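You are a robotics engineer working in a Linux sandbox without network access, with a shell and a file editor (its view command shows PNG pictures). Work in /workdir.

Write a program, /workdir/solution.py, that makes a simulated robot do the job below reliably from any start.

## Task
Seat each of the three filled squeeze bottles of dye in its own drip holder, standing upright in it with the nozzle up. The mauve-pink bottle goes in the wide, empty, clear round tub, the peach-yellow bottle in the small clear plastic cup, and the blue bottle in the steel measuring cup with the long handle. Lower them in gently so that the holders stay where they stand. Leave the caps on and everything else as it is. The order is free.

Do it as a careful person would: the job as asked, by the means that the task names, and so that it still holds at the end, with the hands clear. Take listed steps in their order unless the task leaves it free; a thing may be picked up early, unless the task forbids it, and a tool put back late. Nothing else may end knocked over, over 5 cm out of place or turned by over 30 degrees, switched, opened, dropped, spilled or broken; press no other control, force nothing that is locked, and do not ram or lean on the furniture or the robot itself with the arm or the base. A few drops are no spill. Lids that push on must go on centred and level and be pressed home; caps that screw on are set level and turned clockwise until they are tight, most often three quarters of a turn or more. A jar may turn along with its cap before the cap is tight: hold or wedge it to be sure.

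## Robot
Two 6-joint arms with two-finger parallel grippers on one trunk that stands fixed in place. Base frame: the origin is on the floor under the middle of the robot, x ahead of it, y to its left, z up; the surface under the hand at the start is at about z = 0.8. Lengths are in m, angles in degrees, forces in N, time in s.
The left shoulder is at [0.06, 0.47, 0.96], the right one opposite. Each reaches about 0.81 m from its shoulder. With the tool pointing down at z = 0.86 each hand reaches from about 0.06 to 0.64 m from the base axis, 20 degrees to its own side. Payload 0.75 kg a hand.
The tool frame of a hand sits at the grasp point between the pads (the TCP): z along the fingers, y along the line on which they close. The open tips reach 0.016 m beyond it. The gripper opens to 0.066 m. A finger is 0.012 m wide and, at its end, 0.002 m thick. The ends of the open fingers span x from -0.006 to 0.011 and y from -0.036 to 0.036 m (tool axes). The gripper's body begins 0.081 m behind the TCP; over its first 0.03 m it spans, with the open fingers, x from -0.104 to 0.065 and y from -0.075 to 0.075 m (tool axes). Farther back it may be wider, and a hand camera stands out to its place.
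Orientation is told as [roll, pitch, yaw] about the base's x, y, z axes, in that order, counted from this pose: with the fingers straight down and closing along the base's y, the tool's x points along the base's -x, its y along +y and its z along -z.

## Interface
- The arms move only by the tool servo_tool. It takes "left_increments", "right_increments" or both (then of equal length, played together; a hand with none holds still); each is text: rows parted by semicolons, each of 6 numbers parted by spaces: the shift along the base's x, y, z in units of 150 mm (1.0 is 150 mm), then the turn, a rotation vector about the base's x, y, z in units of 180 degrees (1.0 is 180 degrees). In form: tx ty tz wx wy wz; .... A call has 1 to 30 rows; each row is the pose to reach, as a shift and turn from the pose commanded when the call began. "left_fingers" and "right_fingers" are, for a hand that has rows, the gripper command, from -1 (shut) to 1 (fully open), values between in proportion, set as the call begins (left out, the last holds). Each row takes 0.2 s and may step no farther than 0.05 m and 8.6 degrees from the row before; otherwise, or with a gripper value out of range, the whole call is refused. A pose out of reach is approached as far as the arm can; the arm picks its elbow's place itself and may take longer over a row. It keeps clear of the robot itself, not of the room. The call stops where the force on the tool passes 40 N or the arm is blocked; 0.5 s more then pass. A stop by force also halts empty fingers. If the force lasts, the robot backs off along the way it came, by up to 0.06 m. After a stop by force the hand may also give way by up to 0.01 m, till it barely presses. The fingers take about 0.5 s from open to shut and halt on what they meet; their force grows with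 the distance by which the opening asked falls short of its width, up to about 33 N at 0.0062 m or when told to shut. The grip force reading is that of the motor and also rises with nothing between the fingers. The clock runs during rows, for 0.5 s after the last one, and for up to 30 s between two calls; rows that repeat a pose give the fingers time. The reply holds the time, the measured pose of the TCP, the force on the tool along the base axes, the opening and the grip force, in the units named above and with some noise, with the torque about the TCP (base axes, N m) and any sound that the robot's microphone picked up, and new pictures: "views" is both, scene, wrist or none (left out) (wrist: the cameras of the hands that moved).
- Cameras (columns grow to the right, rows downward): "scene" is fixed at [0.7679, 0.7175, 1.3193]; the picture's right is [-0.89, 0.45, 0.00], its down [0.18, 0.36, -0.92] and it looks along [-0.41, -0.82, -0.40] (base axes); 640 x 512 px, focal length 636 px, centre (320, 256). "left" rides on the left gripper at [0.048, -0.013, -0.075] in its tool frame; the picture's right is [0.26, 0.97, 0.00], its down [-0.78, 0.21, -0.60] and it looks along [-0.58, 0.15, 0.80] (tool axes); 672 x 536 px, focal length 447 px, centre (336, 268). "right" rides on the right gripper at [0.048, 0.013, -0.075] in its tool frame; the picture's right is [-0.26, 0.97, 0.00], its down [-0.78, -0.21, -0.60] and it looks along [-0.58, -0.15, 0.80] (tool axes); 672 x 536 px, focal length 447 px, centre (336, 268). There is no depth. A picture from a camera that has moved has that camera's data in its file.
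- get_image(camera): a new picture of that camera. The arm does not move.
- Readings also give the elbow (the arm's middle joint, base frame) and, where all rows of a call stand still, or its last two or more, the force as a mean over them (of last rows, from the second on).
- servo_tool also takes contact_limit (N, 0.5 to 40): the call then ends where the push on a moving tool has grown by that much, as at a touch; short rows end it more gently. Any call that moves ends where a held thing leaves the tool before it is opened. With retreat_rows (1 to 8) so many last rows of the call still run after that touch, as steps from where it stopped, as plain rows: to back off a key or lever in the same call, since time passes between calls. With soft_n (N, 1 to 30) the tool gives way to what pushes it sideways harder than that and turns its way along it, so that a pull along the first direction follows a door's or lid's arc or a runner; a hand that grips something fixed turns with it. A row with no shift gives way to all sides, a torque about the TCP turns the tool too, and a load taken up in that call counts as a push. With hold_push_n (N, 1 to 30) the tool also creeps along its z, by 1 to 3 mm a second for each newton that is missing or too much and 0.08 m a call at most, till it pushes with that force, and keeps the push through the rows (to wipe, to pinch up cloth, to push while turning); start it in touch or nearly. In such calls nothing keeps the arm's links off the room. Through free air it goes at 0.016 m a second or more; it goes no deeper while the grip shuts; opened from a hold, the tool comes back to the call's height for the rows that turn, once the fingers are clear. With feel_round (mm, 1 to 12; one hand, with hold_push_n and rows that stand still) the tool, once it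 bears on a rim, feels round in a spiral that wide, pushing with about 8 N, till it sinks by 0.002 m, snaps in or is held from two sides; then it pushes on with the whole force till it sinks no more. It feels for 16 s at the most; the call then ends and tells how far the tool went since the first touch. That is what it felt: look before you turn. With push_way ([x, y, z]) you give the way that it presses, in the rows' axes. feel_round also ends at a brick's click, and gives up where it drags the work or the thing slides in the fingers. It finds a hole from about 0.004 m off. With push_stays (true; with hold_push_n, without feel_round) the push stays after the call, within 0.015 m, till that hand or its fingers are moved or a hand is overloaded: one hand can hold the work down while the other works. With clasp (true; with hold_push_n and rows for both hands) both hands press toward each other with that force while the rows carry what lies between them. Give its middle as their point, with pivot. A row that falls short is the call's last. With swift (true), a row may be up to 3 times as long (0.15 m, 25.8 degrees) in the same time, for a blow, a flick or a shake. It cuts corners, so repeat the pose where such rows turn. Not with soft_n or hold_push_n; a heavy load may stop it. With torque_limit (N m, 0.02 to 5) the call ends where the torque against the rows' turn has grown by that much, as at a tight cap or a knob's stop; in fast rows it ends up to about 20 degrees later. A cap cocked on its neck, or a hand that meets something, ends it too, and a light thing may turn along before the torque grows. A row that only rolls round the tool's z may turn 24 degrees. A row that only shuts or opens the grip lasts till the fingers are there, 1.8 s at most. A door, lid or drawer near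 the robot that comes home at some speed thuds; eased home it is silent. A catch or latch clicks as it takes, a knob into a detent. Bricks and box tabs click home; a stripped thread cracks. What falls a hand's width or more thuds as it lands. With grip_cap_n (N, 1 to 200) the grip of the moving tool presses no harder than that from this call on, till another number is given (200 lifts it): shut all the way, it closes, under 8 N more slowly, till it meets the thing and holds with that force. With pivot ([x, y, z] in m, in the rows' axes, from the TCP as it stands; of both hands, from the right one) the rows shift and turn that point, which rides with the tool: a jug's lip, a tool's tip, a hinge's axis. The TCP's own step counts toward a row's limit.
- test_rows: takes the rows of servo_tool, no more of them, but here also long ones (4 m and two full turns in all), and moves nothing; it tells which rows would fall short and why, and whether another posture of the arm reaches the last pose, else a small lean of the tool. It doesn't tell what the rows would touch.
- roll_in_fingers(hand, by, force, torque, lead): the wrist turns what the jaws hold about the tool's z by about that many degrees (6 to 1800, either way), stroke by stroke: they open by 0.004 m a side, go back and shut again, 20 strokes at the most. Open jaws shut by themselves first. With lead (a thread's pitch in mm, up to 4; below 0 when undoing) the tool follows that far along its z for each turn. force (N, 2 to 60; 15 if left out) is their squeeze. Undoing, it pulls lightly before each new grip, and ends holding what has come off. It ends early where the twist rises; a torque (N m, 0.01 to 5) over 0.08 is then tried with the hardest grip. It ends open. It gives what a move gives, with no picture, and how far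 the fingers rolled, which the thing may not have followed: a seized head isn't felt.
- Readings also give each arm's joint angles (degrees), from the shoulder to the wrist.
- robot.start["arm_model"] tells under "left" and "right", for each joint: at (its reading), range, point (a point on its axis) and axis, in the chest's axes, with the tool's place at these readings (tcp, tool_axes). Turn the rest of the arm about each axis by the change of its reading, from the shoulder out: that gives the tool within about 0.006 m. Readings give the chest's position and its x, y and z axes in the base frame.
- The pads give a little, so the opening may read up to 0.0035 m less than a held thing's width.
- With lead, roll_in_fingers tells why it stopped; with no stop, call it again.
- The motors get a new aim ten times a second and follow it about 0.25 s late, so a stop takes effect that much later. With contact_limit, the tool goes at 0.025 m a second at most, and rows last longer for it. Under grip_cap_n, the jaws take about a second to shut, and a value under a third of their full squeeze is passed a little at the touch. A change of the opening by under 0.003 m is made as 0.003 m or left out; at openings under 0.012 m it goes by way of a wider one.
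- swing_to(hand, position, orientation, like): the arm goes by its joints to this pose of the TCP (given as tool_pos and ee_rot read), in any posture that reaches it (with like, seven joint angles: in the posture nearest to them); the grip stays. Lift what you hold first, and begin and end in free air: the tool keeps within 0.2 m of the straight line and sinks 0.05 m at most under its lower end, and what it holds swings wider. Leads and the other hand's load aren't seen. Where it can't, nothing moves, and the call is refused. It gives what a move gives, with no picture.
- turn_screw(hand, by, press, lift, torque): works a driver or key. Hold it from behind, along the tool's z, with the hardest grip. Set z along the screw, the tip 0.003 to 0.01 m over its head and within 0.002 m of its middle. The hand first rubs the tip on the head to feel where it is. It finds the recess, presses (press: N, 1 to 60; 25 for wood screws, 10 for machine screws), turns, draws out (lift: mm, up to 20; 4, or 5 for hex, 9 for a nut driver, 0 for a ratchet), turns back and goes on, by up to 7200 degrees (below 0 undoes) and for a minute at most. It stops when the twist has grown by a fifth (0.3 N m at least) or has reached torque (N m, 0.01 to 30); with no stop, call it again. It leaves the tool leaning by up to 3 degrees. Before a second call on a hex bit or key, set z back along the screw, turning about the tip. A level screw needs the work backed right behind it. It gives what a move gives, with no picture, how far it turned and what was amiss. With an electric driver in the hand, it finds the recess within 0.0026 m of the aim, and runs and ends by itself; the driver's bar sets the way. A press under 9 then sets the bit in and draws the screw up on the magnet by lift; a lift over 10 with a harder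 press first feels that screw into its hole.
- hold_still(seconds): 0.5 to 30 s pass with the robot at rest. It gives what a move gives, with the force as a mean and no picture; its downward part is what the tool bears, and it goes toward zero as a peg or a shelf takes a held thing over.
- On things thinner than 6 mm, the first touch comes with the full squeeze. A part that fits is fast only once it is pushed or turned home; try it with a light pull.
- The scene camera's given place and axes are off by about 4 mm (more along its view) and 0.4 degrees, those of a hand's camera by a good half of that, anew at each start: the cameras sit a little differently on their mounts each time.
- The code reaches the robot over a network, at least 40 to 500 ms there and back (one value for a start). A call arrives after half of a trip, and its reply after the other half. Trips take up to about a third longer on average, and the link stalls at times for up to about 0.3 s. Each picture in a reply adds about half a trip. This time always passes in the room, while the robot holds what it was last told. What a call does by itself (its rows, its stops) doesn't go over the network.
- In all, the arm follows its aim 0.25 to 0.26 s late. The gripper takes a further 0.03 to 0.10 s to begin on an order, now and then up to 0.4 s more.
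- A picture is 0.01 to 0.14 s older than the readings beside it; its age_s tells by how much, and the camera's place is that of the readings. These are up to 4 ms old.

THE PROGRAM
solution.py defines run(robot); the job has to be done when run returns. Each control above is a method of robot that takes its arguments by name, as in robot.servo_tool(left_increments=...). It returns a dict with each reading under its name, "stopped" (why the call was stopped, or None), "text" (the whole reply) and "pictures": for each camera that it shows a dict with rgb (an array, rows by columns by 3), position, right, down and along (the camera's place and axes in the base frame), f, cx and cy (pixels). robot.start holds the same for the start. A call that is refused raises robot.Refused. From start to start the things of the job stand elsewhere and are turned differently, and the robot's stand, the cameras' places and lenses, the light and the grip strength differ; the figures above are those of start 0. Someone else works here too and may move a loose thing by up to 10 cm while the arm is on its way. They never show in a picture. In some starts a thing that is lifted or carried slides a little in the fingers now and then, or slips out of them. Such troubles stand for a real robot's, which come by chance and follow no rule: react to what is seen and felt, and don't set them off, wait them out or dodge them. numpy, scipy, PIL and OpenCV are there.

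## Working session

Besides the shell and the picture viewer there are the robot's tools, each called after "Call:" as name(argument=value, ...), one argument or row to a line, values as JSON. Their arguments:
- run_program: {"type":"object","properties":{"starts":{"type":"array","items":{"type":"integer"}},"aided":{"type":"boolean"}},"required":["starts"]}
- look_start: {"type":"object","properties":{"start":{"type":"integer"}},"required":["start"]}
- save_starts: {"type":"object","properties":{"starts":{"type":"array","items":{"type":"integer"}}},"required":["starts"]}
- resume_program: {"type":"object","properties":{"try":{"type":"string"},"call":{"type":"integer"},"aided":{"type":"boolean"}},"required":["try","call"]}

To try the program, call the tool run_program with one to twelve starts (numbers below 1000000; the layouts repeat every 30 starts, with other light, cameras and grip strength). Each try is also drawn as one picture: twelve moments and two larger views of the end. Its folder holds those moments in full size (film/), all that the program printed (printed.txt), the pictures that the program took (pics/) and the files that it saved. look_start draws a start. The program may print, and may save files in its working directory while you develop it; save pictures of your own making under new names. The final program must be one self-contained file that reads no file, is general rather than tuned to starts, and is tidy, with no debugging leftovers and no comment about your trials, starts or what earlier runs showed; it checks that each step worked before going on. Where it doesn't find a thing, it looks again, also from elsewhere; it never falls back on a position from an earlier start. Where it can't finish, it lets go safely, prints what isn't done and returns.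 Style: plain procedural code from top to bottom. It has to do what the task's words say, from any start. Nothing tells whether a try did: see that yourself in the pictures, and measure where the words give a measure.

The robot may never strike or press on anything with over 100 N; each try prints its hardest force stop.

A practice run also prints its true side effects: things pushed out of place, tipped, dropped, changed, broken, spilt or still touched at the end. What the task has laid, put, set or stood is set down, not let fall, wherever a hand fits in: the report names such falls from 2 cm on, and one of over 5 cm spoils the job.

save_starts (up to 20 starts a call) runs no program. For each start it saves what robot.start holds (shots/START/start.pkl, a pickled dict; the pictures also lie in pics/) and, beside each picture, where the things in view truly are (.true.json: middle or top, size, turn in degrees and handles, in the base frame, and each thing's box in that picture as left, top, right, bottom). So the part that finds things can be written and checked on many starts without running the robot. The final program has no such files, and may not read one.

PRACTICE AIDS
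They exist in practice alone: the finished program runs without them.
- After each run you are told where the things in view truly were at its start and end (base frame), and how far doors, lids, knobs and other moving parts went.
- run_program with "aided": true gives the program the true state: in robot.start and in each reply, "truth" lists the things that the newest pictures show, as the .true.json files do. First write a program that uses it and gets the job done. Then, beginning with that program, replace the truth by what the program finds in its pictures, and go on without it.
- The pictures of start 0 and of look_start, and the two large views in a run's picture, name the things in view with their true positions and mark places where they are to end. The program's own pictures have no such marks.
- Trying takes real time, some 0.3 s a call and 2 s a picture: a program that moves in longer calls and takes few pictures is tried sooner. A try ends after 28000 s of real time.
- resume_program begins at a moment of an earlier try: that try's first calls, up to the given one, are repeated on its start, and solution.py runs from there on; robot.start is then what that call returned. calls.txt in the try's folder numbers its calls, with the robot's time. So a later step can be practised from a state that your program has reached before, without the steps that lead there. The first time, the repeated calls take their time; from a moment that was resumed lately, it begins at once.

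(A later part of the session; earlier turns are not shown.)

```bash
cd /workdir && cat src/p1.py src/p3.py
```

```text
"""Seat three squeeze bottles of dye upright in their drip holders.

Bottles and holders are found by matching their outlines in the pictures.  One
Kalman filter holds their places together with the errors of the cameras and of
the arms' joints, so that every picture also calibrates the robot.  Each bottle
is gripped by its upper body, carried over its holder and lowered in steps while
the free hand's camera and the scene camera watch.

Lengths are in metres and angles in radians.  A pose is a pair (position, axes);
a twist is a small turn and shift (three numbers each) of a pose.
"""
from functools import cache
from itertools import chain, permutations, product
from types import SimpleNamespace as Record

import cv2
import numpy as np
from scipy.ndimage import maximum_filter
from scipy.spatial.distance import cdist
from scipy.spatial.transform import Rotation

DEG = np.pi / 180
UP = np.array([0.0, 0.0, 1.0])
TABLE = 0.8
HOLDER_OF = {"mauve bottle": "empty tub", "yellow bottle": "clear cup", "blue bottle": "steel cup"}
OTHER = {"left": "right", "right": "left"}


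# ---------------------------------------------------------------- the arms

SHOULDER = {"left": np.array([0.06, 0.47, 0.96]), "right": np.array([0.06, -0.47, 0.96])}
UPPER_ARM, FOREARM, HAND = 0.3059, 0.300, 0.1998
CRANK = 11.31 * DEG  # the upper arm leans this much at a shoulder reading of zero


def turn(vector):
    """Rotation matrices of rotation vectors."""
    return Rotation.from_rotvec(vector).as_matrix()


def turn_of(matrix):
    """Rotation vectors of rotation matrices."""
    return Rotation.from_matrix(matrix).as_rotvec()


def about(axis, angle):
    """Rotation matrices of angles about one axis."""
    angle, cross = np.asarray(angle)[..., None, None], skew(axis)
    return np.eye(3) + np.sin(angle) * cross + (1 - np.cos(angle)) * (cross @ cross)


def about_y(angle):
    return about([0.0, 1.0, 0.0], angle)


def about_z(angle):
    return about(UP, angle)


def skew(v):
    return np.array([[0, -v[2], v[1]], [v[2], 0, -v[0]], [-v[1], v[0], 0]])


def unit(v):
    return v / np.maximum(np.linalg.norm(v, axis=-1, keepdims=True), 1e-12)


def heading_of(v):
    return np.arctan2(v[..., 1], v[..., 0])


def compose(outer, inner):
    return outer[0] + outer[1] @ inner[0], outer[1] @ inner[1]


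def inverse(pose):
    return -pose[0] @ pose[1], pose[1].T


def tool_axes(heading, pitch):
    """Axes of a hand that points along `heading`, `pitch` below level, its jaws level."""
    return about_z(heading) @ about_y(pitch + np.pi / 2)


def solve_arm(hand, pos, axes):
    """Joint angles, elbow and wrist for tool poses; poses out of reach give a straight arm."""
    wrist = pos - HAND * axes[..., 2]
    span = wrist - SHOULDER[hand]
    cosine = ((span ** 2).sum(-1) - UPPER_ARM ** 2 - FOREARM ** 2) / (2 * UPPER_ARM * FOREARM)
    bend = np.arccos(np.clip(cosine, -1, 1))
    waist = heading_of(span)
    lean = (np.arctan2(np.hypot(span[..., 0], span[..., 1]), span[..., 2])
            - np.arctan2(FOREARM * np.sin(bend), UPPER_ARM + FOREARM * np.cos(bend)))
    forearm = about_z(waist) @ about_y(lean + bend)
    rest = np.swapaxes(forearm, -1, -2) @ axes
    joints = np.stack([waist, lean - CRANK, bend + CRANK,
                       np.arctan2(rest[..., 1, 2], rest[..., 0, 2]),
                       np.arccos(np.clip(rest[..., 2, 2], -1, 1)),
                       np.arctan2(rest[..., 2, 1], -rest[..., 2, 0])], -1)
    return joints, wrist - FOREARM * forearm[..., 2], wrist


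def arm_error_map(hand, pose):
    """Twist of the tool for each of an arm's errors: six joint offsets and the tool's own twist."""
    pos, axes = pose
    joints, elbow, wrist = solve_arm(hand, pos, axes)
    forearm = about_z(joints[0]) @ about_y(joints[1] + joints[2])
    hinge = forearm[:, 1]
    wrist_hinge = (forearm @ about_z(joints[3]))[:, 1]
    spins = np.array([UP, hinge, hinge, forearm[:, 2], wrist_hinge, axes[:, 2]])
    pivots = np.array([SHOULDER[hand], SHOULDER[hand], elbow, wrist, wrist, wrist])
    by_joints = np.vstack([spins.T, np.cross(spins, pos - pivots).T])
    return np.hstack([by_joints, np.kron(np.eye(2), axes)])


def arm_balls(hand, pos, axes, gap=0.066):
    """Centres and radii of balls that cover the fingers, the gripper and the arm."""
    half = gap / 2
    parts = [(x, side * (half + y), z, r) for side in (-1, 1) for x, y, z, r in (
        (0.002, 0.002, 0.010, 0.007), (0.002, 0.005, -0.005, 0.009), (0.0, 0.009, -0.025, 0.013),
        (0.0, 0.014, -0.048, 0.018), (0.0, 0.018, -0.072, 0.022))]
    parts += [(x, y, -0.103, 0.024) for x in (-0.02, 0.02) for y in (-0.053, -0.018, 0.018, 0.053)]
    parts += [(0.050, 0.013 if hand == "right" else -0.013, -0.085, 0.018),
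              (-0.085, 0.0, -0.112, 0.032), (-0.05, 0.0, -0.135, 0.03),
              (0.0, 0.0, -0.14, 0.042), (0.0, 0.0, -0.18, 0.04)]
    parts = np.array(parts)
    _, elbow, wrist = solve_arm(hand, pos, axes)
    share = np.linspace(0, 1, 7)[:, None]
    wrist, elbow = wrist[..., None, :], elbow[..., None, :]
    centres = np.concatenate([pos[..., None, :] + parts[:, :3] @ np.swapaxes(axes, -1, -2),
                              wrist + share * (elbow - wrist),
                              elbow + share[1:5] * (SHOULDER[hand] - elbow)], -2)
    return centres, np.r_[parts[:, 3], np.full(11, 0.038)]


# ---------------------------------------------------------------- the filter
#
# A belief is a pair (mean, covariance) of all unknown errors.  A body is a
# nominal pose plus the linear map from some of those errors to its twist.

SCENE_DOUBT = np.r_[np.full(3, 0.45 * DEG), np.full(3, 0.005)]
ARM_BIAS = np.r_[0, 0, -1.0 * DEG, np.zeros(9)]
ARM_DOUBT = np.r_[np.array([1.1, 0.8, 1.0, 3.0, 2.0, 2.2, 0.3, 0.3, 0.3]) * DEG, np.full(3, 0.004)]
PLAY_DOUBT = np.r_[np.full(3, 0.3 * DEG), np.full(3, 0.002)]
STANDING_DOUBT = np.array([0.6 * DEG, 0.6 * DEG, 0, 0.008, 0.008, 0.0007])
RELEASED_DOUBT = np.array([1.5 * DEG, 1.5 * DEG, 0, 0.003, 0.003, 0.002])

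# Of a bottle in the fingers, in its own axes with y across the jaws: at first, from look to look, and after a slide.
GRIP_DOUBT = np.array([0.5 * DEG, 1.2 * DEG, 0, 0.0015, 0.0005, 0.002])
CREEP_DOUBT = np.array([0.1 * DEG, 0.5 * DEG, 0, 0.0004, 0.0002, 0.003])
SLIDE_DOUBT = np.array([0.5 * DEG, 3 * DEG, 0, 0.003, 0.0005, 0.02])


def extend(belief, doubt, start=0.0, parent=None, share=0.0):
    """Add unknowns, optionally as a share of older ones; returns the belief and their slots."""
    mean, cov = belief
    old, new = len(mean), len(doubt)
    link = np.zeros((new, old))
    if parent is not None:
        link[np.arange(new), parent] = share
    across = link @ cov
    cov = np.block([[cov, across.T], [across, across @ link.T + np.diag(np.square(doubt))]])
    return (np.r_[mean, link @ mean + start], cov), np.arange(old, old + new)


def free_body(belief, pose, doubt):
    """Add a body whose twist is an unknown of its own."""
    belief, slots = extend(belief, doubt)
    return belief, Record(pos=pose[0], axes=pose[1], slots=slots, map=np.eye(6))


def shift_pivot(offset):
    """Matrix that restates a twist for a point `offset` away."""
    return np.block([[np.eye(3), np.zeros((3, 3))], [-skew(offset), np.eye(3)]])


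def riding_on(body, pos, axes):
    """A body at another nominal pose that shares the errors of `body`."""
    return Record(pos=pos, axes=axes, slots=body.slots, map=shift_pivot(pos - body.pos) @ body.map)


def pose_of(body, mean):
    twist = body.map @ mean[body.slots]
    return body.pos + twist[3:], turn(twist[:3]) @ body.axes


def relative_map(thing, camera, mean):
    """Map from all unknowns to the twist of a thing as the camera sees it."""
    result = np.zeros((6, len(mean)))
    offset = pose_of(thing, mean)[0] - pose_of(camera, mean)[0]
    result[:, thing.slots] += thing.map
    result[:, camera.slots] -= shift_pivot(offset) @ camera.map
    return result


# ---------------------------------------------------------------- planning

GRIP_HEIGHT = 0.118  # of the grasp point above a bottle's bottom
LIFT_HEIGHT = 0.125  # of a lifted bottle's bottom above the table
HOVER = 0.045  # of a bottle's bottom above its holder's rim when it arrives
STANDOFF = 0.10
PITCHES = np.arange(45, 19, -5) * DEG  # any steeper, and the nozzle would meet the gripper's body
LOW_FLOOR, HIGH_FLOOR = TABLE + 0.075, TABLE + 0.21  # over unlisted things, and over bottles not yet found
NO_BALLS = np.zeros((0, 3)), np.zeros(0)

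JOINT_LOW = np.array([-165, -98, 33, -160, 10, -165]) * DEG
JOINT_HIGH = np.array([165, 67, 160, 160, 123, 165]) * DEG
JOINT_COMFORT = np.array([20, 8, 28, 60, 22, 30]) * DEG
JOINT_WEIGHT = np.array([0.5, 0.5, 4.0, 0.5, 0.5, 0.5])  # on a stretched elbow, friction reads as a large force
LEAST_GAP, GOOD_GAP = 0.006, 0.045
LEEWAY = 1.15  # strain allowed once a bottle is held, since no grip turns out quite as planned


def raised(pose, height):
    return pose[0] + height * UP, pose[1]


def backed(pose, distance):
    return pose[0] - distance * pose[1][..., 2], pose[1]


def between(start, goal, shares):
    """Poses along the straight way from one pose to another."""
    shares = np.asarray(shares)[:, None]
    return start[0] + shares * (goal[0] - start[0]), turn(shares * turn_of(goal[1] @ start[1].T)) @ start[1]


def length(start, goal):
    """Distance between two poses; a turn counts as the arc that the wrist makes."""
    return np.hypot(np.linalg.norm(goal[0] - start[0]), HAND * np.linalg.norm(turn_of(goal[1] @ start[1].T)))


def sweep(poses, step=0.015):
    """Closely spaced poses along a chain of poses."""
    legs = [between(a, b, np.linspace(0, 1, int(length(a, b) / step) + 2)) for a, b in zip(poses, poses[1:])]
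    return tuple(np.concatenate(parts) for parts in zip(*legs))


def without(places, name):
    return {other: foot for other, foot in places.items() if other != name}


def room_for(world, places, balls=NO_BALLS, load=None):
    """What an arm has to keep clear of, and the pose in its hand of a bottle that it carries.

    Things are upright posts.  Beyond the farthest of them, unlisted things may be as high as a jug.
    """
    posts = []
    for name, foot in places.items():
        form = SHAPES[name]
        parts = [(0.025, 0.172), (0.008, 0.212)] if form is BOTTLE else [(form.radius, form.height)]
        posts += [(*foot[:2], radius, TABLE + height) for radius, height in parts]
    far = max([0.5] + [where(world, name)[0][0] for name in world.things]) + 0.10
    return Record(posts=np.reshape(posts, (-1, 4)), balls=balls, load=load, far=far, floor=world.floor)


def loaded_balls(hand, pos, axes, load):
    """Balls that cover an arm and the bottle in its hand."""
    centres, radii = arm_balls(hand, pos, axes)
    if load is None:
        return centres, radii
    inside, sizes = thing_balls(BOTTLE, load)
    return np.concatenate([centres, pos[..., None, :] + inside @ np.swapaxes(axes, -1, -2)], -2), np.r_[radii, sizes]


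def clearance(hand, pos, axes, room):
    """Distances of an arm and its load from the room's floor, from each post and from its balls."""
    centres, radii = loaded_balls(hand, pos, axes, room.load)
    x, y, z = (centres[..., i, None] for i in range(3))
    aside = np.hypot(x - room.posts[:, 0], y - room.posts[:, 1]) - room.posts[:, 2]
    aside, above = np.concatenate([aside, room.far - x], -1), z - np.r_[room.posts[:, 3], TABLE + 0.27]
    from_posts = np.where(np.minimum(aside, above) > 0, np.hypot(aside, above), np.maximum(aside, above))
    from_balls = (cdist(centres.reshape(-1, 3), room.balls[0]) - room.balls[1] - 0.025).min(1, initial=np.inf)
    return (np.concatenate([z - room.floor, from_posts, from_balls.reshape(z.shape)], -1) - radii[:, None]).min(-2)


def strain(world, hand, pos, axes, room):
    """How near poses come to each joint limit and obstacle (0 at ease, 1 at the limit), and their joints."""
    errors = world.belief[0][world.hands[hand].errors]
    joints = solve_arm(hand, pos - axes @ errors[9:], axes)[0] - errors[:6]
    by_joints = 1 - np.minimum(joints - JOINT_LOW, JOINT_HIGH - joints) / JOINT_COMFORT
    by_gaps = (GOOD_GAP - clearance(hand, pos, axes, room)) / (GOOD_GAP - LEAST_GAP)
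    return np.maximum(np.concatenate([by_joints, by_gaps], -1), 0), joints


def strain_cost(strains):
    return strains[..., :6] ** 2 @ JOINT_WEIGHT + 0.3 * strains[..., 6] ** 2 + 1.2 * (strains[..., 7:] ** 2).sum(-1)


def way_cost(world, hand, pos, axes, room, allowed):
    """Cost of ways through closely spaced poses; infinite where they cannot be taken."""
    strains, joints = strain(world, hand, pos, axes, room)
    costs, steps = strain_cost(strains), np.abs(np.diff(joints, axis=-2)).max(-1)
    cost = 0.5 * costs.max(-1) + 0.5 * costs.mean(-1) + 0.15 * steps.sum(-1)
    return np.where((strains > allowed).any((-2, -1)) | (steps.max(-1) > 30 * DEG), np.inf, cost)


def route(world, hand, start, goal, room):
    """Cost and poses of the cheapest way to a goal: straight, or over one or two poses between."""
    allowed = np.maximum(1.0, np.max([strain(world, hand, *end, room)[0] for end in (start, goal)], 0) + 0.05)

    def rated(*vias):
        poses = [start, *vias, goal]
        cost = way_cost(world, hand, *sweep(poses), room, allowed) + 0.05 * len(vias)
        return cost + sum(map(length, poses, poses[1:])), poses[1:]

    def detour(share):
        pos, axes = (a[0] for a in between(start, goal, [share]))
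        shift = world.random.normal(size=3) * world.random.choice([0.04, 0.08, 0.14])
        shift[2] = abs(shift[2]) if room.load is None or world.random.random() < 0.3 else 0.0
        dip = world.random.uniform(0, 0.5) * (room.load is None)
        return pos + shift, about_z(world.random.normal() * 0.3) @ turn(dip * axes[:, 1]) @ axes

    ways = [rated()]
    for height in (0.06, 0.12, 0.2):
        level = min(start[0][2], goal[0][2]) + height
        above = [raised(end, level - end[0][2]) for end in (start, goal) if end[0][2] < level - 0.02]
        ways.append(rated(*above))
    for tried in range(400):
        if tried in (0, 100) and min(cost for cost, _ in ways) < length(start, goal) + (2.5 if tried else 0.5):
            break
        shares = world.random.uniform(0.2, 0.8, 1) if tried % 2 else world.random.uniform(0, 0.4, 2) + [0, 0.6]
        ways.append(rated(*map(detour, shares)))
    return min(ways, key=lambda way: way[0])


def stances(world, hand, hold, foot, height, room, allowed=1.0):
    """Costs and poses, cheapest first, in which a hand can take or leave a bottle standing at `foot`.

    `hold` is the hand's pose relative to the bottle, which has to be free to rise by `height`.
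    """
    swerves = np.arange(-80, 81, 5) * DEG
    spins = about_z(heading_of(foot - SHOULDER[hand]) - heading_of(hold[1][:, 2]) + swerves)
    pos, axes = foot + spins @ hold[0], spins @ hold[1]
    way = [backed((pos, axes), d)[0] for d in np.linspace(STANDOFF, 0, 6)]
    way += [pos + h * UP for h in np.linspace(0.02, height, 6)]
    costs = way_cost(world, hand, np.stack(way, 1), np.stack([axes] * len(way), 1), room, allowed)
    costs += 0.1 * np.abs(swerves)
    return [(costs[i], (pos[i], axes[i])) for i in np.argsort(costs) if np.isfinite(costs[i])]


def hover_height(holder):
    return SHAPES[holder].height + HOVER if holder else LIFT_HEIGHT


def transfers(world, bottle, places, spot=None):
    """Ways to take a bottle and stand it in its holder, or else on a spot: cheapest first, without the carry."""
    holder = HOLDER_OF[bottle] if spot is None else None
    target, room, found = places.get(holder, spot), room_for(world, without(places, bottle)), []
    for hand, pitch in product(SHOULDER, PITCHES):
        hold = GRIP_HEIGHT * UP, tool_axes(0.0, pitch)
        takes = stances(world, hand, hold, places[bottle], LIFT_HEIGHT, room)[:12:3]
        leaves = stances(world, hand, hold, target, hover_height(holder), room)[:12:3]
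        for (take_cost, take), (leave_cost, leave) in product(takes, leaves):
            twist = np.ptp([solve_arm(hand, *pose)[0][3] for pose in (take, leave)])
            found.append(Record(bottle=bottle, hand=hand, take=take, leave=leave, load=inverse(hold),
                                holder=holder, spot=places[bottle] if holder else spot,
                                cost=take_cost + leave_cost + 0.3 * twist + 0.5 * (PITCHES[0] - pitch)))
    return sorted(found, key=lambda plan: plan.cost)


def with_carry(world, plans):
    """The best of several transfers, counting its carry; None if none can be carried out."""
    done = []
    for plan in plans[:24]:
        room = room_for(world, without(standing_places(world), plan.bottle), load=plan.load)
        ends = raised(plan.take, LIFT_HEIGHT), raised(plan.leave, hover_height(plan.holder))
        cost = plan.cost + route(world, plan.hand, *ends, room)[0]
        if np.isfinite(cost):
            done.append((cost, plan))
        if len(done) == 4:
            break
    return min(done, key=lambda pair: pair[0])[1] if done else None


def is_free(places, foot):
    """Whether there is room to stand a bottle at `foot`."""
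    return all(np.linalg.norm((foot - other)[:2]) > SHAPES[name].radius + 0.04 for name, other in places.items())


def free_spots(world, places, count):
    """Places among the things where a bottle can be stood."""
    feet = np.array([foot for name, foot in places.items() if name != "full tub"])
    spots = world.random.dirichlet(np.full(len(feet), 0.5), 20 * count) @ feet
    return [np.r_[spot[:2], TABLE] for spot in spots if is_free(places, spot)][:count]


def relay(world, bottle):
    """A transfer to a free spot from which the bottle can be brought to its holder."""
    places, plans = standing_places(world), []
    for spot in free_spots(world, places, 20):
        onward = transfers(world, bottle, {**places, bottle: spot})
        for plan in transfers(world, bottle, places, spot)[:2] if onward else []:
            plan.cost += onward[0].cost
            plans.append(plan)
    return with_carry(world, sorted(plans, key=lambda plan: plan.cost))


def next_transfer(world, waiting):
    """The first transfer of the order in which the bottles are least in each other's way."""
    places = standing_places(world)

    @cache
    def options(bottle, seated):
        return transfers(world, bottle, {**places, **{name: places[HOLDER_OF[name]] for name in seated}})

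    def order_cost(order):
        steps = [options(bottle, frozenset(order[:i])) for i, bottle in enumerate(order)]
        return sum(plans[0].cost if plans else 100 - i for i, plans in enumerate(steps))

    firsts = dict.fromkeys(order[0] for order in sorted(permutations(waiting), key=order_cost))
    direct = (with_carry(world, options(bottle, frozenset())) for bottle in firsts)
    return next(filter(None, chain(direct, (relay(world, bottle) for bottle in firsts))), None)


def lookouts(world, hand, foot, hiders, room):
    """Poses, best first, from which a hand's camera sees a spot on the table and the space above it."""
    arm = world.hands[hand]
    swerve, dip, distance, aside, down = world.random.uniform(
        [-60 * DEG, 25 * DEG, 0.28, -15 * DEG, 15 * DEG], [60 * DEG, 55 * DEG, 0.62, 15 * DEG, 45 * DEG], (1500, 5)).T
    bearing = heading_of(foot - SHOULDER[hand]) + swerve
    axes = tool_axes(bearing + aside, dip + down)
    pos = foot + 0.08 * UP - distance[:, None] * tool_axes(bearing, dip)[..., 2] - axes @ arm.mount[0]
    pos[0], axes[0] = hand_pose(world, hand)
    eyes = pos + axes @ arm.mount[0]

    round_it, above_it = about_z(np.arange(6) * np.pi / 3) @ [0.04, 0, 0.06], np.outer([0, 0.1, 0.15, 0.2, 0.26], UP)
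    rays = foot + np.vstack([round_it, above_it]) - eyes[:, None]
    points = rays @ axes @ arm.mount[1]
    framed = in_sight(cv2.erode(arm.lens.fingers, np.ones((25, 25))), points, to_pixels(arm.lens, points))
    offsets = hiders[0] - eyes[:, None]
    along = unit(rays) @ np.swapaxes(offsets, 1, 2)
    crossed = (offsets ** 2).sum(-1)[:, None] - along ** 2 < (hiders[1] + 0.005) ** 2
    hidden = (crossed & (along < np.linalg.norm(rays, axis=-1, keepdims=True))).any(-1)
    across = np.abs(np.sin(heading_of(foot - eyes) - heading_of(foot - world.scene.pos)))
    worth = 2 * (framed & ~hidden).mean(1) + 0.4 * across - 2 * np.linalg.norm(rays[:, 0], axis=-1)
    worth[0] += 0.3

    worth[strain(world, hand, pos, axes, room_for(world, {}))[0].max(1) > 0.8] = -np.inf
    best = np.argsort(-worth)[:250]
    strains = np.array([strain(world, hand, pos[i], axes[i], room)[0] for i in best])
    worth = np.where(strains.max(1) < 0.8, worth[best] - strain_cost(strains), -np.inf)
    return [(pos[best[i]], axes[best[i]]) for i in np.argsort(-worth)[:5] if np.isfinite(worth[i])]
```

```bash
cd /workdir && cat src/p2.py; cat dev/wrap.py
```

```text
# ---------------------------------------------------------------- outlines in pictures

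EDGE, LINE, RED = 0, 1, 2  # what an outline point shows
WALL, RING, UNDERSIDE, TOPSIDE, SPOT = range(5)  # how it lies on the thing
CHANCE = 0.25  # a response that speaks neither for a match nor against it


def wall(r0, h0, r1, h1, count):
    slope = (r1 - r0) / (h1 - h0)
    return [(WALL, EDGE, r0 + slope * (h - h0), h, slope, side, 1)
            for h in np.linspace(h0, h1, count) for side in (-1, 1)]


def ring(radius, height, count):
    return [(RING, LINE, radius, height, 0, a, 1) for a in np.arange(count) * 2 * np.pi / count]


def arc(lie, radius, height, count):
    return [(lie, EDGE, radius, height, 0, a, 1) for a in np.linspace(-1.15, 1.15, count)]


def solid(radius, heights):
    """Balls (x, y, z, radius) that fill a round body."""
    return [(0, 0, h, radius) for h in heights]


def hollow(r0, r1, height):
    """Balls that cover the wall of a cup."""
    return [(r * np.cos(a), r * np.sin(a), h, 0.009)
            for r, h in np.linspace((r0, 0.006), (r1, height - 0.007), int(height / 0.012) + 1)
            for a in np.linspace(0, 2 * np.pi, int(r / 0.002), endpoint=False)]


def shape(radius, height, balls, points):
    """A thing that is round about its axis, with the balls that cover it and the points of its outline."""
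    lie, shows, r, h, slope, angle, weight = np.array(points, np.float32).T
    return Record(radius=radius, height=height, balls=np.array(balls), lie=lie, shows=shows, r=r, h=h,
                  slope=slope, angle=angle, weight=weight / weight.sum())


BOTTLE = shape(0.0245, 0.209, solid(0.025, np.arange(0.015, 0.14, 0.012)) + solid(0.018, [0.165]),
               wall(0.0243, 0.008, 0.0242, 0.137, 14) + arc(UNDERSIDE, 0.0243, 0.0027, 9)
               + wall(0.0161, 0.161, 0.0161, 0.170, 3) + arc(UNDERSIDE, 0.0158, 0.1583, 3)
               + arc(TOPSIDE, 0.0162, 0.1723, 2) + wall(0.0045, 0.182, 0.0039, 0.191, 2)
               + wall(0.005, 0.2, 0.005, 0.206, 2) + arc(TOPSIDE, 0.0048, 0.2089, 3)
               + [(SPOT, RED, 0, 0.203, 0, 0, 8)])
CLEAR_CUP = shape(0.038, 0.080, hollow(0.027, 0.034, 0.080),
                  wall(0.0282, 0.006, 0.0352, 0.068, 7) + ring(0.0368, 0.079, 30) + arc(UNDERSIDE, 0.0279, 0.0018, 9))
STEEL_CUP = shape(0.040, 0.052, hollow(0.033, 0.034, 0.052),
                  wall(0.0357, 0.006, 0.0368, 0.038, 5) + ring(0.0393, 0.0513, 30) + arc(UNDERSIDE, 0.0357, 0.0006, 9))
TUB = shape(0.081, 0.092, hollow(0.055, 0.073, 0.092),
            wall(0.0574, 0.006, 0.0678, 0.056, 6) + ring(0.0747, 0.0918, 24) + ring(0.079, 0.0845, 25)
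            + arc(UNDERSIDE, 0.0567, 0.002, 9))
SHAPES = {"clear cup": CLEAR_CUP, "steel cup": STEEL_CUP, "empty tub": TUB, "full tub": TUB,
          **dict.fromkeys(HOLDER_OF, BOTTLE)}
SEE_THROUGH = "clear cup", "empty tub", "full tub"

# What the open fingers cover in the left hand's picture; the right one is its mirror image.
FINGER_SHADES = [[(0, 124), (202, 119), (205, 188), (22, 536), (0, 536)],
                 [(490, 194), (672, 287), (672, 536), (514, 536), (459, 238)]]
OPEN_VIEW = 9.0


def finger_shade(camera, size):
    """Depth picture that is zero where a hand's own fingers are."""
    depth = np.full(size, OPEN_VIEW, np.float32)
    if camera != "scene":
        cv2.fillPoly(depth, [np.array(corners) for corners in FINGER_SHADES], 0.0)
    return np.ascontiguousarray(depth[:, ::-1]) if camera == "right" else depth


def features(rgb):
    """Sharp and blurred maps of gradient products, curvature and redness."""
    image = cv2.GaussianBlur(rgb.astype(np.float32), (0, 0), 0.8)
    gx, gy = cv2.Sobel(image, -1, 1, 0) / 8, cv2.Sobel(image, -1, 0, 1) / 8
    redness = (image[..., 0] - image[..., 1:].max(2)) / (image[..., 0] + 10)
    redness = np.clip((redness - 0.3) / 0.2, 0, 1)
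    sharp = np.dstack([(gx * gx).mean(2), (gx * gy).mean(2), (gy * gy).mean(2), redness])
    grey = cv2.GaussianBlur(image.mean(2), (0, 0), 0.75)
    curvature = np.dstack([cv2.Sobel(grey, -1, i, 2 - i) / -4 for i in (2, 1, 0)])
    blurred = cv2.GaussianBlur(sharp, (0, 0), 2.5) * 2
    return Record(sharp=sharp, curvature=curvature, blurred=blurred)


def sample(image, pixels, mode=cv2.INTER_LINEAR):
    """Values of a picture at a table (rows x columns x 2) of places; zero outside it."""
    return cv2.remap(image, (pixels - 0.5).astype(np.float32), None, mode)


def to_pixels(view, points):
    return view.focal * points[..., :2] / np.maximum(points[..., 2:], 1e-3) + view.centre


def outline(view, eye, form, feet, spines):
    """Points (camera axes), pixels and picture normals of a shape at many places."""
    feet = ((feet - eye[0]) @ eye[1]).astype(np.float32)
    spines = (spines @ eye[1]).astype(np.float32)
    eye_height = -(feet * spines).sum(1, keepdims=True)
    toward = -feet - eye_height * spines
    eye_distance = np.linalg.norm(toward, axis=1, keepdims=True) + 1e-6
    toward /= eye_distance
    frame = np.stack([toward, np.cross(spines, toward), spines], 1)

    on_wall = form.lie == WALL
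    grazing = (form.r + form.slope * (eye_height - form.h)) / eye_distance
    far_side = np.where(eye_height > form.h, form.lie == TOPSIDE, form.lie == UNDERSIDE)
    cos = np.where(on_wall, np.minimum(grazing, 0.95), np.cos(form.angle) * (1 - 2 * far_side.astype(np.float32)))
    sin = np.where(on_wall, form.angle * np.sqrt(1 - np.minimum(cos * cos, 1)), np.sin(form.angle))
    exists = np.where(on_wall, grazing < 0.95, (form.lie != UNDERSIDE) | far_side | (cos > grazing))

    points = feet[:, None] + np.stack([form.r * cos, form.r * sin, form.h + 0 * cos], -1) @ frame
    tangents = np.stack([np.where(on_wall, form.slope * cos, -sin), np.where(on_wall, form.slope * sin, cos),
                         on_wall + 0 * cos], -1) @ frame
    along = tangents[..., :2] * points[..., 2:] - points[..., :2] * tangents[..., 2:]
    normals = along[..., ::-1] * (np.float32([1, -1]) / (np.hypot(along[..., :1], along[..., 1:]) + 1e-9))
    return points, to_pixels(view, points), normals, exists


def in_sight(depth, points, pixels):
    return (points[..., 2] > 0.03) & (sample(depth, pixels, cv2.INTER_NEAREST) > points[..., 2])


def contrast(view, pixels, normals, shows, blurred=False):
    """How strongly the picture shows an edge or a bright line across each normal, and its redness."""
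    nx, ny = normals[..., 0], normals[..., 1]
    xx, xy, yy = nx * nx, 2 * nx * ny, ny * ny
    t = sample(view.maps.blurred if blurred else view.maps.sharp, pixels)
    across = np.maximum(t[..., 0] * xx + t[..., 1] * xy + t[..., 2] * yy, 0)
    strength = np.sqrt(across) - np.sqrt(np.maximum(t[..., 0] + t[..., 2] - across, 0))
    if not blurred and (shows == LINE).any():
        c = sample(view.maps.curvature, pixels)
        across = c[..., 0] * xx + c[..., 1] * xy + c[..., 2] * yy
        strength = np.where(shows == LINE, 2 * (across - np.abs(c[..., 0] + c[..., 2] - across)), strength)
    return np.maximum(strength, 0), np.minimum(t[..., 3], 1)


def evidence(view, eye, depth, form, feet, spines, blurred=False):
    """For many places of a shape: how far the picture speaks for it, and the share that is in sight."""
    points, pixels, normals, exists = outline(view, eye, form, feet, spines)
    seen = exists & in_sight(depth, points, pixels)
    strength, redness = contrast(view, pixels, normals, form.shows, blurred)
    response = np.where(form.shows == RED, redness, strength / (strength + 3))
    return ((response - CHANCE - 0.1 * blurred) * seen) @ form.weight, seen @ form.weight


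def thing_balls(form, pose):
    """Centres and radii of the balls that cover a thing."""
    return pose[0] + form.balls[:, :3] @ pose[1].T, form.balls[:, 3]


def shade(view, eye, balls):
    """Depth picture of whatever may hide a thing from a view."""
    depth = np.full(view.fingers.shape, OPEN_VIEW, np.float32)
    centres = (np.vstack([b[0] for b in balls]) - eye[0]) @ eye[1]
    radii = np.concatenate([b[1] for b in balls])
    pixels = to_pixels(view, centres)
    for i in np.argsort(-centres[:, 2]):
        if centres[i, 2] > radii[i] and np.abs(pixels[i]).max() < 3000:
            size = int(view.focal * radii[i] / centres[i, 2] + 2)
            cv2.circle(depth, (int(pixels[i, 0]), int(pixels[i, 1])), size, float(centres[i, 2]), -1)
    return np.minimum(depth, view.fingers)


def shade_for(world, mean, view, name):
    """The shade cast on a thing by the arms and the other things.

    Clear plastic counts as hiding a bottle, since a holder's edges are easily taken for those of a bottle in it.
    """
    hiders = [n for n in world.things if n != name and (name in HOLDER_OF or n not in SEE_THROUGH)]
    things = [thing_balls(SHAPES[n], pose_of(world.things[n], mean)) for n in hiders]
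    return shade(view, pose_of(view.body, mean), view.arms + things)


# ---------------------------------------------------------------- fitting and finding

MATCH = 0.08  # least evidence per share in sight that counts as a match


def model_doubt(foot, eye):
    """Covariance of the part of a thing's twist that a picture cannot pin down."""
    sight = 0.005 * (foot - eye[0])
    doubt = np.diag(np.r_[np.full(3, 0.25 * DEG), np.full(3, 0.0003)] ** 2)
    doubt[3:, 3:] += np.outer(sight, sight)
    return doubt


def best_twist(world, view, eye, depth, form, pose, spread):
    """Search the likely twists of a thing, coarsely and then finely, for the best outline."""
    root = np.linalg.cholesky(spread)
    foot, spine = pose[0], pose[1][:, 2]

    def rate(draws, blurred):
        twists = draws @ root.T
        spines = unit(spine + np.cross(twists[:, :3], spine))
        value = evidence(view, eye, depth, form, foot + twists[:, 3:], spines, blurred)[0]
        return value - 0.002 * (draws ** 2).sum(1)

    blur = view.focal * np.sqrt(np.trace(spread[3:, 3:]) / 3) / np.linalg.norm(foot - eye[0])
    draws = world.random.normal(size=(int(np.clip(25 * blur ** 2, 200, 6000)), 6)) * 1.15
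    draws[0] = 0
    values, step = rate(draws, blur > 5), 0.5
    while step * blur > 0.4:
        draws = draws[np.argsort(-values)[:20]]
        draws = np.vstack([draws, np.repeat(draws, 15, 0) + step * world.random.normal(size=(300, 6))])
        values, step = rate(draws, step * blur > 3.5), step * 0.65
    return root @ draws[values.argmax()]


def edge_pull(view, eye, depth, form, foot, spine, reach):
    """Normal equations for the twist that moves an outline onto the nearest edges."""
    points, pixels, normals, exists = (a[0] for a in outline(view, eye, form, foot[None], spine[None]))
    steps = np.arange(-reach, reach + 0.01, 0.25)
    probes = pixels[:, None] + steps[:, None] * normals[:, None]
    strength = contrast(view, probes, normals[:, None], form.shows[:, None])[0]
    peak = (strength * np.exp(-0.7 * (steps / reach) ** 2)).argmax(1)
    height, shift = strength.max(1), steps[peak]
    usable = (exists & in_sight(depth, points[None], pixels[None])[0] & (form.shows != RED)
              & (np.abs(shift) < reach) & (height > 1))
    weight = usable * height / (height + 3) / (0.8 + shift ** 2)
    rate = np.c_[normals, -(normals * points[:, :2]).sum(1) / points[:, 2]] * view.focal / points[:, 2:]
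    rate = rate @ eye[1].T
    rows = np.c_[np.cross(points @ eye[1].T + eye[0] - foot, rate), rate]
    return rows.T @ (rows * weight[:, None]), rows.T @ (weight * shift)


def fit_view(world, belief, view, name, body):
    """Match a thing in one view; returns the updated belief, the evidence and the share in sight."""
    mean, cov = belief
    form, eye, pose = SHAPES[name], pose_of(view.body, mean), pose_of(body, mean)
    depth = shade_for(world, mean, view, name)
    share = evidence(view, eye, depth, form, pose[0][None], pose[1][None, :, 2])[1][0]
    if share < 0.25:
        return belief, 0.0, 0.0
    relative = relative_map(body, view.body, mean)
    linked, floor = cov @ relative.T, model_doubt(pose[0], eye)
    spread = relative @ linked + floor
    pull = np.linalg.solve(spread, best_twist(world, view, eye, depth, form, pose, spread))
    for reach in (3, 2, 2, None):
        guess, slack = mean + linked @ pull, floor @ pull
        eye, pose = pose_of(view.body, guess), pose_of(body, guess)
        foot, spine = pose[0] + slack[3:], turn(slack[:3]) @ pose[1][:, 2]
        if reach:
            stiffness, force = edge_pull(view, eye, depth, form, foot, spine, reach)
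            blend = np.linalg.inv(np.eye(6) + stiffness @ spread)
            pull = blend @ (force + stiffness @ spread @ pull)
    value, share = (a[0] for a in evidence(view, eye, depth, form, foot[None], spine[None]))
    surprise = pull @ spread @ pull
    value -= 0.002 * surprise
    if share < 0.25 or value < MATCH * share or surprise > 36:
        return belief, min(value, 0.5 * MATCH * share), share
    cov = cov - linked @ blend @ stiffness @ linked.T
    return (guess, (cov + cov.T) / 2), value, share


def fit(world, belief, views, name, body):
    """Try a thing's body against several views, those that show it best first."""
    def promise(view):
        eye, pose = pose_of(view.body, belief[0]), pose_of(body, belief[0])
        share = evidence(view, eye, view.fingers, SHAPES[name], pose[0][None], pose[1][None, :, 2])[1][0]
        return share + (view.camera == "scene")

    trial = Record(belief=belief, body=body, value=0.0, share=0.0, cameras=[])
    for view in sorted(views, key=promise, reverse=True):
        before = trial.belief
        trial.belief, value, share = fit_view(world, before, view, name, body)
        trial.value, trial.share = trial.value + value, trial.share + share
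        if trial.belief is not before:
            trial.cameras.append(view.camera)
    return trial


def taken(world, name, feet):
    """Whether places are ruled out for a thing because another one stands there."""
    form, result = SHAPES[name], np.zeros(feet.shape[:-1], bool)
    for other in world.things:
        if other != name and (SHAPES[other] is BOTTLE) == (form is BOTTLE):
            apart = np.linalg.norm(feet - where(world, other)[0], axis=-1)
            result |= apart < form.radius + SHAPES[other].radius - 0.015
    return result


def likely_spots(world, views, name, low, high, count):
    """The places within a rectangle where the views speak most for a standing thing."""
    mean, cov = world.belief
    pitch = 0.005 if np.max(high - low) > 0.4 else 0.003
    grid = np.stack(np.meshgrid(np.arange(low[0], high[0], pitch), np.arange(low[1], high[1], pitch)), -1)
    feet = np.c_[grid.reshape(-1, 2), np.full(grid[..., 0].size, TABLE)]
    form, total = SHAPES[name], np.zeros(grid.shape[:2])
    for view in views:
        eye, depth = pose_of(view.body, mean), shade_for(world, mean, view, name)
        middles = (feet + UP * form.height / 2 - eye[0]) @ eye[1]
        off_centre = np.abs(to_pixels(view, middles) - view.centre) / view.centre
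        framed = np.flatnonzero((middles[:, 2] > 0.05) & (off_centre.max(1) < 1.3))
        values = np.zeros(len(feet))
        for part in np.array_split(framed, len(framed) // 3000 + 1):
            if len(part):
                values[part] = evidence(view, eye, depth, form, feet[part], np.tile(UP, (len(part), 1)), True)[0]
        drift = riding_on(view.body, eye[0] + 0.4 * eye[1][:, 2], eye[1])
        drift = np.sqrt(np.trace((drift.map @ cov[np.ix_(drift.slots, drift.slots)] @ drift.map.T)[3:, 3:]))
        cells = 1 + 2 * int(np.ceil((0.002 if view.camera == "scene" else 0.7 * drift) / pitch))
        total += maximum_filter(values.reshape(total.shape), cells) + 0.1 * values.reshape(total.shape)
    total = np.where(taken(world, name, feet), -np.inf, total.ravel())
    spots = []
    for _ in range(count):
        best = total.argmax()
        if not spots or total[best] > 0.3 * spots[0][1]:
            spots.append((feet[best], total[best]))
        total[np.linalg.norm(feet - feet[best], axis=1) < 0.02] = -np.inf
    return [foot for foot, _ in spots]


def search(world, views, name, low, high, count=3):
    """The best fit of a standing thing within a rectangle."""
    trials = []
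    for foot in likely_spots(world, views, name, low, high, count):
        belief, body = free_body(world.belief, (foot, np.eye(3)), STANDING_DOUBT)
        trials.append(fit(world, belief, views, name, body))
        if taken(world, name, pose_of(body, trials[-1].belief[0])[0]):
            trials[-1].value = 0.0
    return max(trials, key=lambda trial: trial.value)


def convincing(trial, least=0.15):
    return trial.value > max(least, 0.2 * trial.share)


def confirmed(trial):
    """Whether a thing shows where it was expected, which takes less than finding it anew."""
    return trial.value > max(0.12, 0.1 * trial.share)


def accept(world, name, trial):
    world.belief, world.things[name] = trial.belief, trial.body


def where(world, name):
    return pose_of(world.things[name], world.belief[0])


def tint_of(world, views, name):
    """How far red exceeds green and blue in what a thing contains."""
    form, foot, tints = SHAPES[name], where(world, name)[0], []
    for view in views:
        eye = pose_of(view.body, world.belief[0])
        side = unit(np.cross(UP, foot - eye[0]))
        points = np.array([[foot + h * form.height * UP + s * form.radius * side
                            for h in np.linspace(0.1, 0.6, 11) for s in (-0.5, 0, 0.5)]])
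        points = (points - eye[0]) @ eye[1]
        pixels = to_pixels(view, points)
        seen = in_sight(shade_for(world, world.belief[0], view, name), points, pixels)
        if seen.mean() > 0.4:
            red, *others = sample(view.rgb, pixels)[seen].astype(float).T
            tints.append(np.median((red - others) / (red + others + 10), axis=1))
    return np.mean(tints, axis=0) if tints else np.full(2, np.nan)


# ---------------------------------------------------------------- readings and views

def new_world(robot):
    """Everything that the program knows."""
    world = Record(robot=robot, things={}, lost=set(), hands={}, floor=LOW_FLOOR, random=np.random.default_rng(0))
    pictures = robot.start["pictures"]
    world.belief, world.scene = free_body((np.zeros(0), np.zeros((0, 0))), camera_pose(pictures["scene"]), SCENE_DOUBT)
    for hand in SHOULDER:
        world.belief, errors = extend(world.belief, ARM_DOUBT, ARM_BIAS)
        world.hands[hand] = Record(errors=errors, play=None, joints=None, holds=None, load=None)
    take_readings(world, robot.start)
    for hand, arm in world.hands.items():
        arm.mount = compose(inverse(arm.reading), camera_pose(pictures[hand]))
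        arm.lens = lens_of(hand, pictures[hand])
    return world


def lens_of(camera, picture):
    return Record(camera=camera, focal=float(picture["f"]), centre=np.float32([picture["cx"], picture["cy"]]),
                  fingers=finger_shade(camera, picture["rgb"].shape[:2]))


def camera_pose(picture):
    axes = np.array([picture["right"], picture["down"], picture["along"]], float).T
    return np.array(picture["position"], float), Rotation.from_matrix(axes).as_matrix()


def take_readings(world, reply):
    for hand, arm in world.hands.items():
        turned = Rotation.from_euler("xyz", reply[hand + "_ee_rot"], degrees=True).as_matrix()
        arm.reading = np.array(reply[hand + "_tool_pos"], float), turned @ tool_axes(0.0, np.pi / 2)
        arm.gap = reply[hand + "_finger_gap"]


def renew_play(world, hand):
    """Let the part of an arm's error that its joint offsets do not explain drift with its travel."""
    arm = world.hands[hand]
    joints = solve_arm(hand, *arm.reading)[0]
    share = 0.0 if arm.play is None else 0.97 * np.exp(-np.linalg.norm(joints - arm.joints) / (40 * DEG))
    world.belief, arm.play = extend(world.belief, PLAY_DOUBT * np.sqrt(1 - share ** 2), 0.0, arm.play, share)
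    arm.joints = joints


def hand_body(world, hand, reading=None):
    """The tool as it truly stands when the arm reads a pose (by default its present one)."""
    arm = world.hands[hand]
    reading = reading or arm.reading
    return Record(pos=reading[0], axes=reading[1], slots=np.r_[arm.errors, arm.play],
                  map=np.hstack([arm_error_map(hand, reading), np.eye(6)]))


def hand_pose(world, hand):
    return pose_of(hand_body(world, hand), world.belief[0])


def renew_grip(world, hand):
    """Let a held bottle ride on the hand, allowing for a slide in the fingers since the last look."""
    arm, tool = world.hands[hand], hand_body(world, hand)
    doubt = GRIP_DOUBT if arm.slide is None else CREEP_DOUBT
    world.belief, arm.slide = extend(world.belief, doubt, 0.0, arm.slide, 1.0)
    body = riding_on(tool, *compose(arm.reading, arm.grip))
    by_slide = shift_pivot(body.pos - tool.pos) @ np.kron(np.eye(2), body.axes)
    body.slots, body.map = np.r_[body.slots, arm.slide], np.hstack([body.map, by_slide])
    world.things[arm.holds] = body


def release(world, hand):
    """Take the bottle of a hand to stand on the table under where it hung."""
    arm = world.hands[hand]
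    foot = np.r_[compose(hand_pose(world, hand), arm.load)[0][:2], TABLE + 0.002]
    world.belief, world.things[arm.holds] = free_body(world.belief, (foot, np.eye(3)), RELEASED_DOUBT)
    arm.holds = arm.load = None


def make_views(world, pictures):
    """Views of pictures that were taken at the present readings."""
    for hand, arm in world.hands.items():
        renew_play(world, hand)
        if arm.holds:
            renew_grip(world, hand)
    views = []
    for camera, picture in pictures.items():
        view = lens_of(camera, picture)
        view.body = world.scene if camera == "scene" else riding_on(hand_body(world, camera), *camera_pose(picture))
        view.rgb = np.ascontiguousarray(picture["rgb"])
        view.maps = features(view.rgb)
        view.arms = [arm_balls(h, *hand_pose(world, h), world.hands[h].gap) for h in SHOULDER if h != camera]
        views.append(view)
    return views


def look(world, cameras):
    """New views, once the arms are at rest.  A bottle that has left the fingers is held no longer."""
    take_readings(world, world.robot.hold_still(seconds=0.5))
    for hand, arm in world.hands.items():
        if arm.holds and not has_bottle(arm):
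            release(world, hand)
    return make_views(world, {name: world.robot.get_image(camera=name)["pictures"][name] for name in cameras})


def track(world, views, name):
    """Match a thing where it was, or else nearby in case it was moved or has slid; returns the better trial."""
    body = world.things[name]
    trial = fit(world, world.belief, views, name, body)
    if trial.share > 0.5 and trial.value < 0.33 * trial.share:
        if name in standing_places(world):
            foot = where(world, name)[0][:2]
            moved = search(world, views, name, foot - 0.12, foot + 0.12)
        else:
            mean, cov = world.belief[0], world.belief[1].copy()
            cov[body.slots[-6:], body.slots[-6:]] += SLIDE_DOUBT ** 2
            moved = fit(world, (mean, cov), views, name, body)
        if convincing(moved, 0.25) and moved.value > 1.3 * trial.value + 0.05:
            trial = moved
    accept(world, name, trial)
    return trial


def watch(world, cameras):
    """Update all places from new pictures; returns the trial of each thing."""
    views, standing = look(world, cameras), standing_places(world)
    trials = {name: track(world, views, name) for name in sorted(world.things, key=lambda name: name not in standing)}
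    for hand, arm in world.hands.items():
        if arm.holds:
            arm.load = compose(inverse(hand_pose(world, hand)), where(world, arm.holds))
    return trials


def standing_places(world):
    """Where the things are that no hand holds."""
    held = [arm.holds for arm in world.hands.values()]
    return {name: where(world, name)[0] for name in world.things if name not in held}




# ================= development wrapper (not part of the final program)
import pickle as _pickle, time as _time
_TN={'fuchsia dye bottle':'mauve bottle','yellow dye bottle':'yellow bottle','turquoise dye bottle':'blue bottle','clean dye tub':'empty tub','clear mixing cup':'clear cup','measuring cup':'steel cup','round dye tub':'full tub'}
_DIAG=open('diag.txt','w'); _print=print
def _say(*a): _print(*a,file=_DIAG,flush=True)
_T={}; _LOG=[]; _S=Record(n=0,views=[],clock=0,look=0)
def _f(v,k=1000): return '['+' '.join('%.1f'%(x*k) for x in v)+']'
def _truth(reply):
    for t in reply.get('truth') or []:
        if t['name'] in _TN:
            c=np.array(t['centre'],float); n=_TN[t['name']]
            if n=='steel cup': c[:2]-=0.042*np.array([np.cos(np.radians(t['yaw'])),np.sin(np.radians(t['yaw']))])
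            _T[n]=(c,t.get('tilt',0))
class _Proxy:
    def __init__(s,r): s.r=r; s.start=r.start; s.Refused=r.Refused; _truth(r.start); _LOG.append(('start',{},s.strip(r.start)))
    def strip(s,reply): return {**reply,'pictures':{c:{k:v for k,v in p.items() if k!='rgb'} for c,p in reply.get('pictures',{}).items()}}
    def __getattr__(s,name):
        def call(**kw):
            reply=getattr(s.r,name)(**kw); _S.n+=1; _S.clock=reply.get('clock') or _S.clock; _truth(reply); _LOG.append((name,kw,s.strip(reply)))
            if reply.get('stopped') or 'out of reach' in reply['text'] or 'sound' in reply['text']:
                _say('   !! call',_S.n,'stopped:',reply.get('stopped'),'|',' / '.join(l for l in reply['text'].split('\n') if not l.startswith(('left','right','chest','clock'))))
            return reply
        return call
def _draw(w,v):
    im=v.rgb[...,::-1].copy(); m=w.belief[0]
    for n,b in w.things.items():
        pose=pose_of(b,m); pts,px,nr,ex=outline(v,pose_of(v.body,m),SHAPES[n],pose[0][None],pose[1][None,:,2])
        seen=ex&in_sight(shade_for(w,m,v,n),pts,px)
        for q,s,e in zip(px[0],seen[0],ex[0]):
            if e and np.abs(q).max()<2000: cv2.circle(im,(int((q[0]-.5)*16),int((q[1]-.5)*16)),16,(0,255,0) if s else (0,0,255),-1,cv2.LINE_AA,4)
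    return im
def _wrap(name,after):
    inner=globals()[name]
    def outer(*a,**k):
        r=inner(*a,**k); after(r,*a,**k); return r
    globals()[name]=outer
def _err(w,n):
    if n not in _T or n not in w.things: return None
    p=where(w,n); h={'empty tub':0.046,'full tub':0.046,'clear cup':0.04,'steel cup':0.026}.get(n,0.085)
    return p[0]+h*p[1][:,2]-_T[n][0]
def _after_watch(trials,w,cameras):
    _S.look+=1; txt=''
    for n,t in trials.items():
        e=_err(w,n); txt+=' %s %.2f/%.1f%s'%(n[:5],t.value,t.share,'' if e is None else '(%d,%d,%d)'%tuple(np.round(e*1000)))
        if getattr(_S,'bodies',{}).get(n,t.body) is not t.body and n in standing_places(w): txt+='*NEW*'
    _say(' look %d call %d t%.0f %s:'%(_S.look,_S.n,_S.clock,''.join(c[0] for c in cameras))+txt)
    for h,arm in w.hands.items():
        if arm.holds:
            p=where(w,arm.holds); ho=HOLDER_OF[arm.holds]
            _say('    held: rel',_f(p[0]-where(w,ho)[0]) if ho in w.things else '','tilt',_f(p[1][:2,2],57.3),'slide',_f(w.belief[0][arm.slide][:2],57.3),_f(w.belief[0][arm.slide][3:]),'gap %.4f'%arm.gap,
                  'TRUE rel %s tilt %s'%(_f(_T[arm.holds][0]-np.r_[_T[ho][0][:2],0.885]),_T[arm.holds][1]) if arm.holds in _T and ho in _T else '')
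    for v in _S.views: cv2.imwrite('look%02d_%s.jpg'%(_S.look,v.camera),_draw(w,v),[1,85])
def _after_look(views,w,cameras): _S.views=views; _S.bodies=dict(w.things)
_wrap('look',_after_look); _wrap('watch',_after_watch)
_wrap('survey',lambda r,w,*a:_say('survey call',_S.n,{n:(_f(where(w,n)[0][:2]),None if _err(w,n) is None else _f(_err(w,n))) for n in w.things}))
_wrap('next_transfer',lambda p,*a:_say('PLAN',p and (p.bottle,p.hand,'pitch %.0f'%(-np.arcsin(p.take[1][2,2])/DEG),'cost %.2f'%p.cost)))
for _n in ('take','seat','lower','let_go','post_lookout','carry','put_down'):
    _wrap(_n,lambda r,w,*a,_n=_n,**k:_say(' %s -> %s call %d gaps %s'%(_n,r,_S.n,[x.gap for x in w.hands.values()])))
_wrap('travel',lambda r,w,h,g:r or _say(' travel failed',h,g[0]))
_run=run
def run(robot):
    t0=_time.process_time()
    try: _run(_Proxy(robot))
    finally:
        _pickle.dump(_LOG,open('calls.pkl','wb')); _say('END calls',_S.n,'clock',_S.clock,'cpu %.0f'%(_time.process_time()-t0))
```

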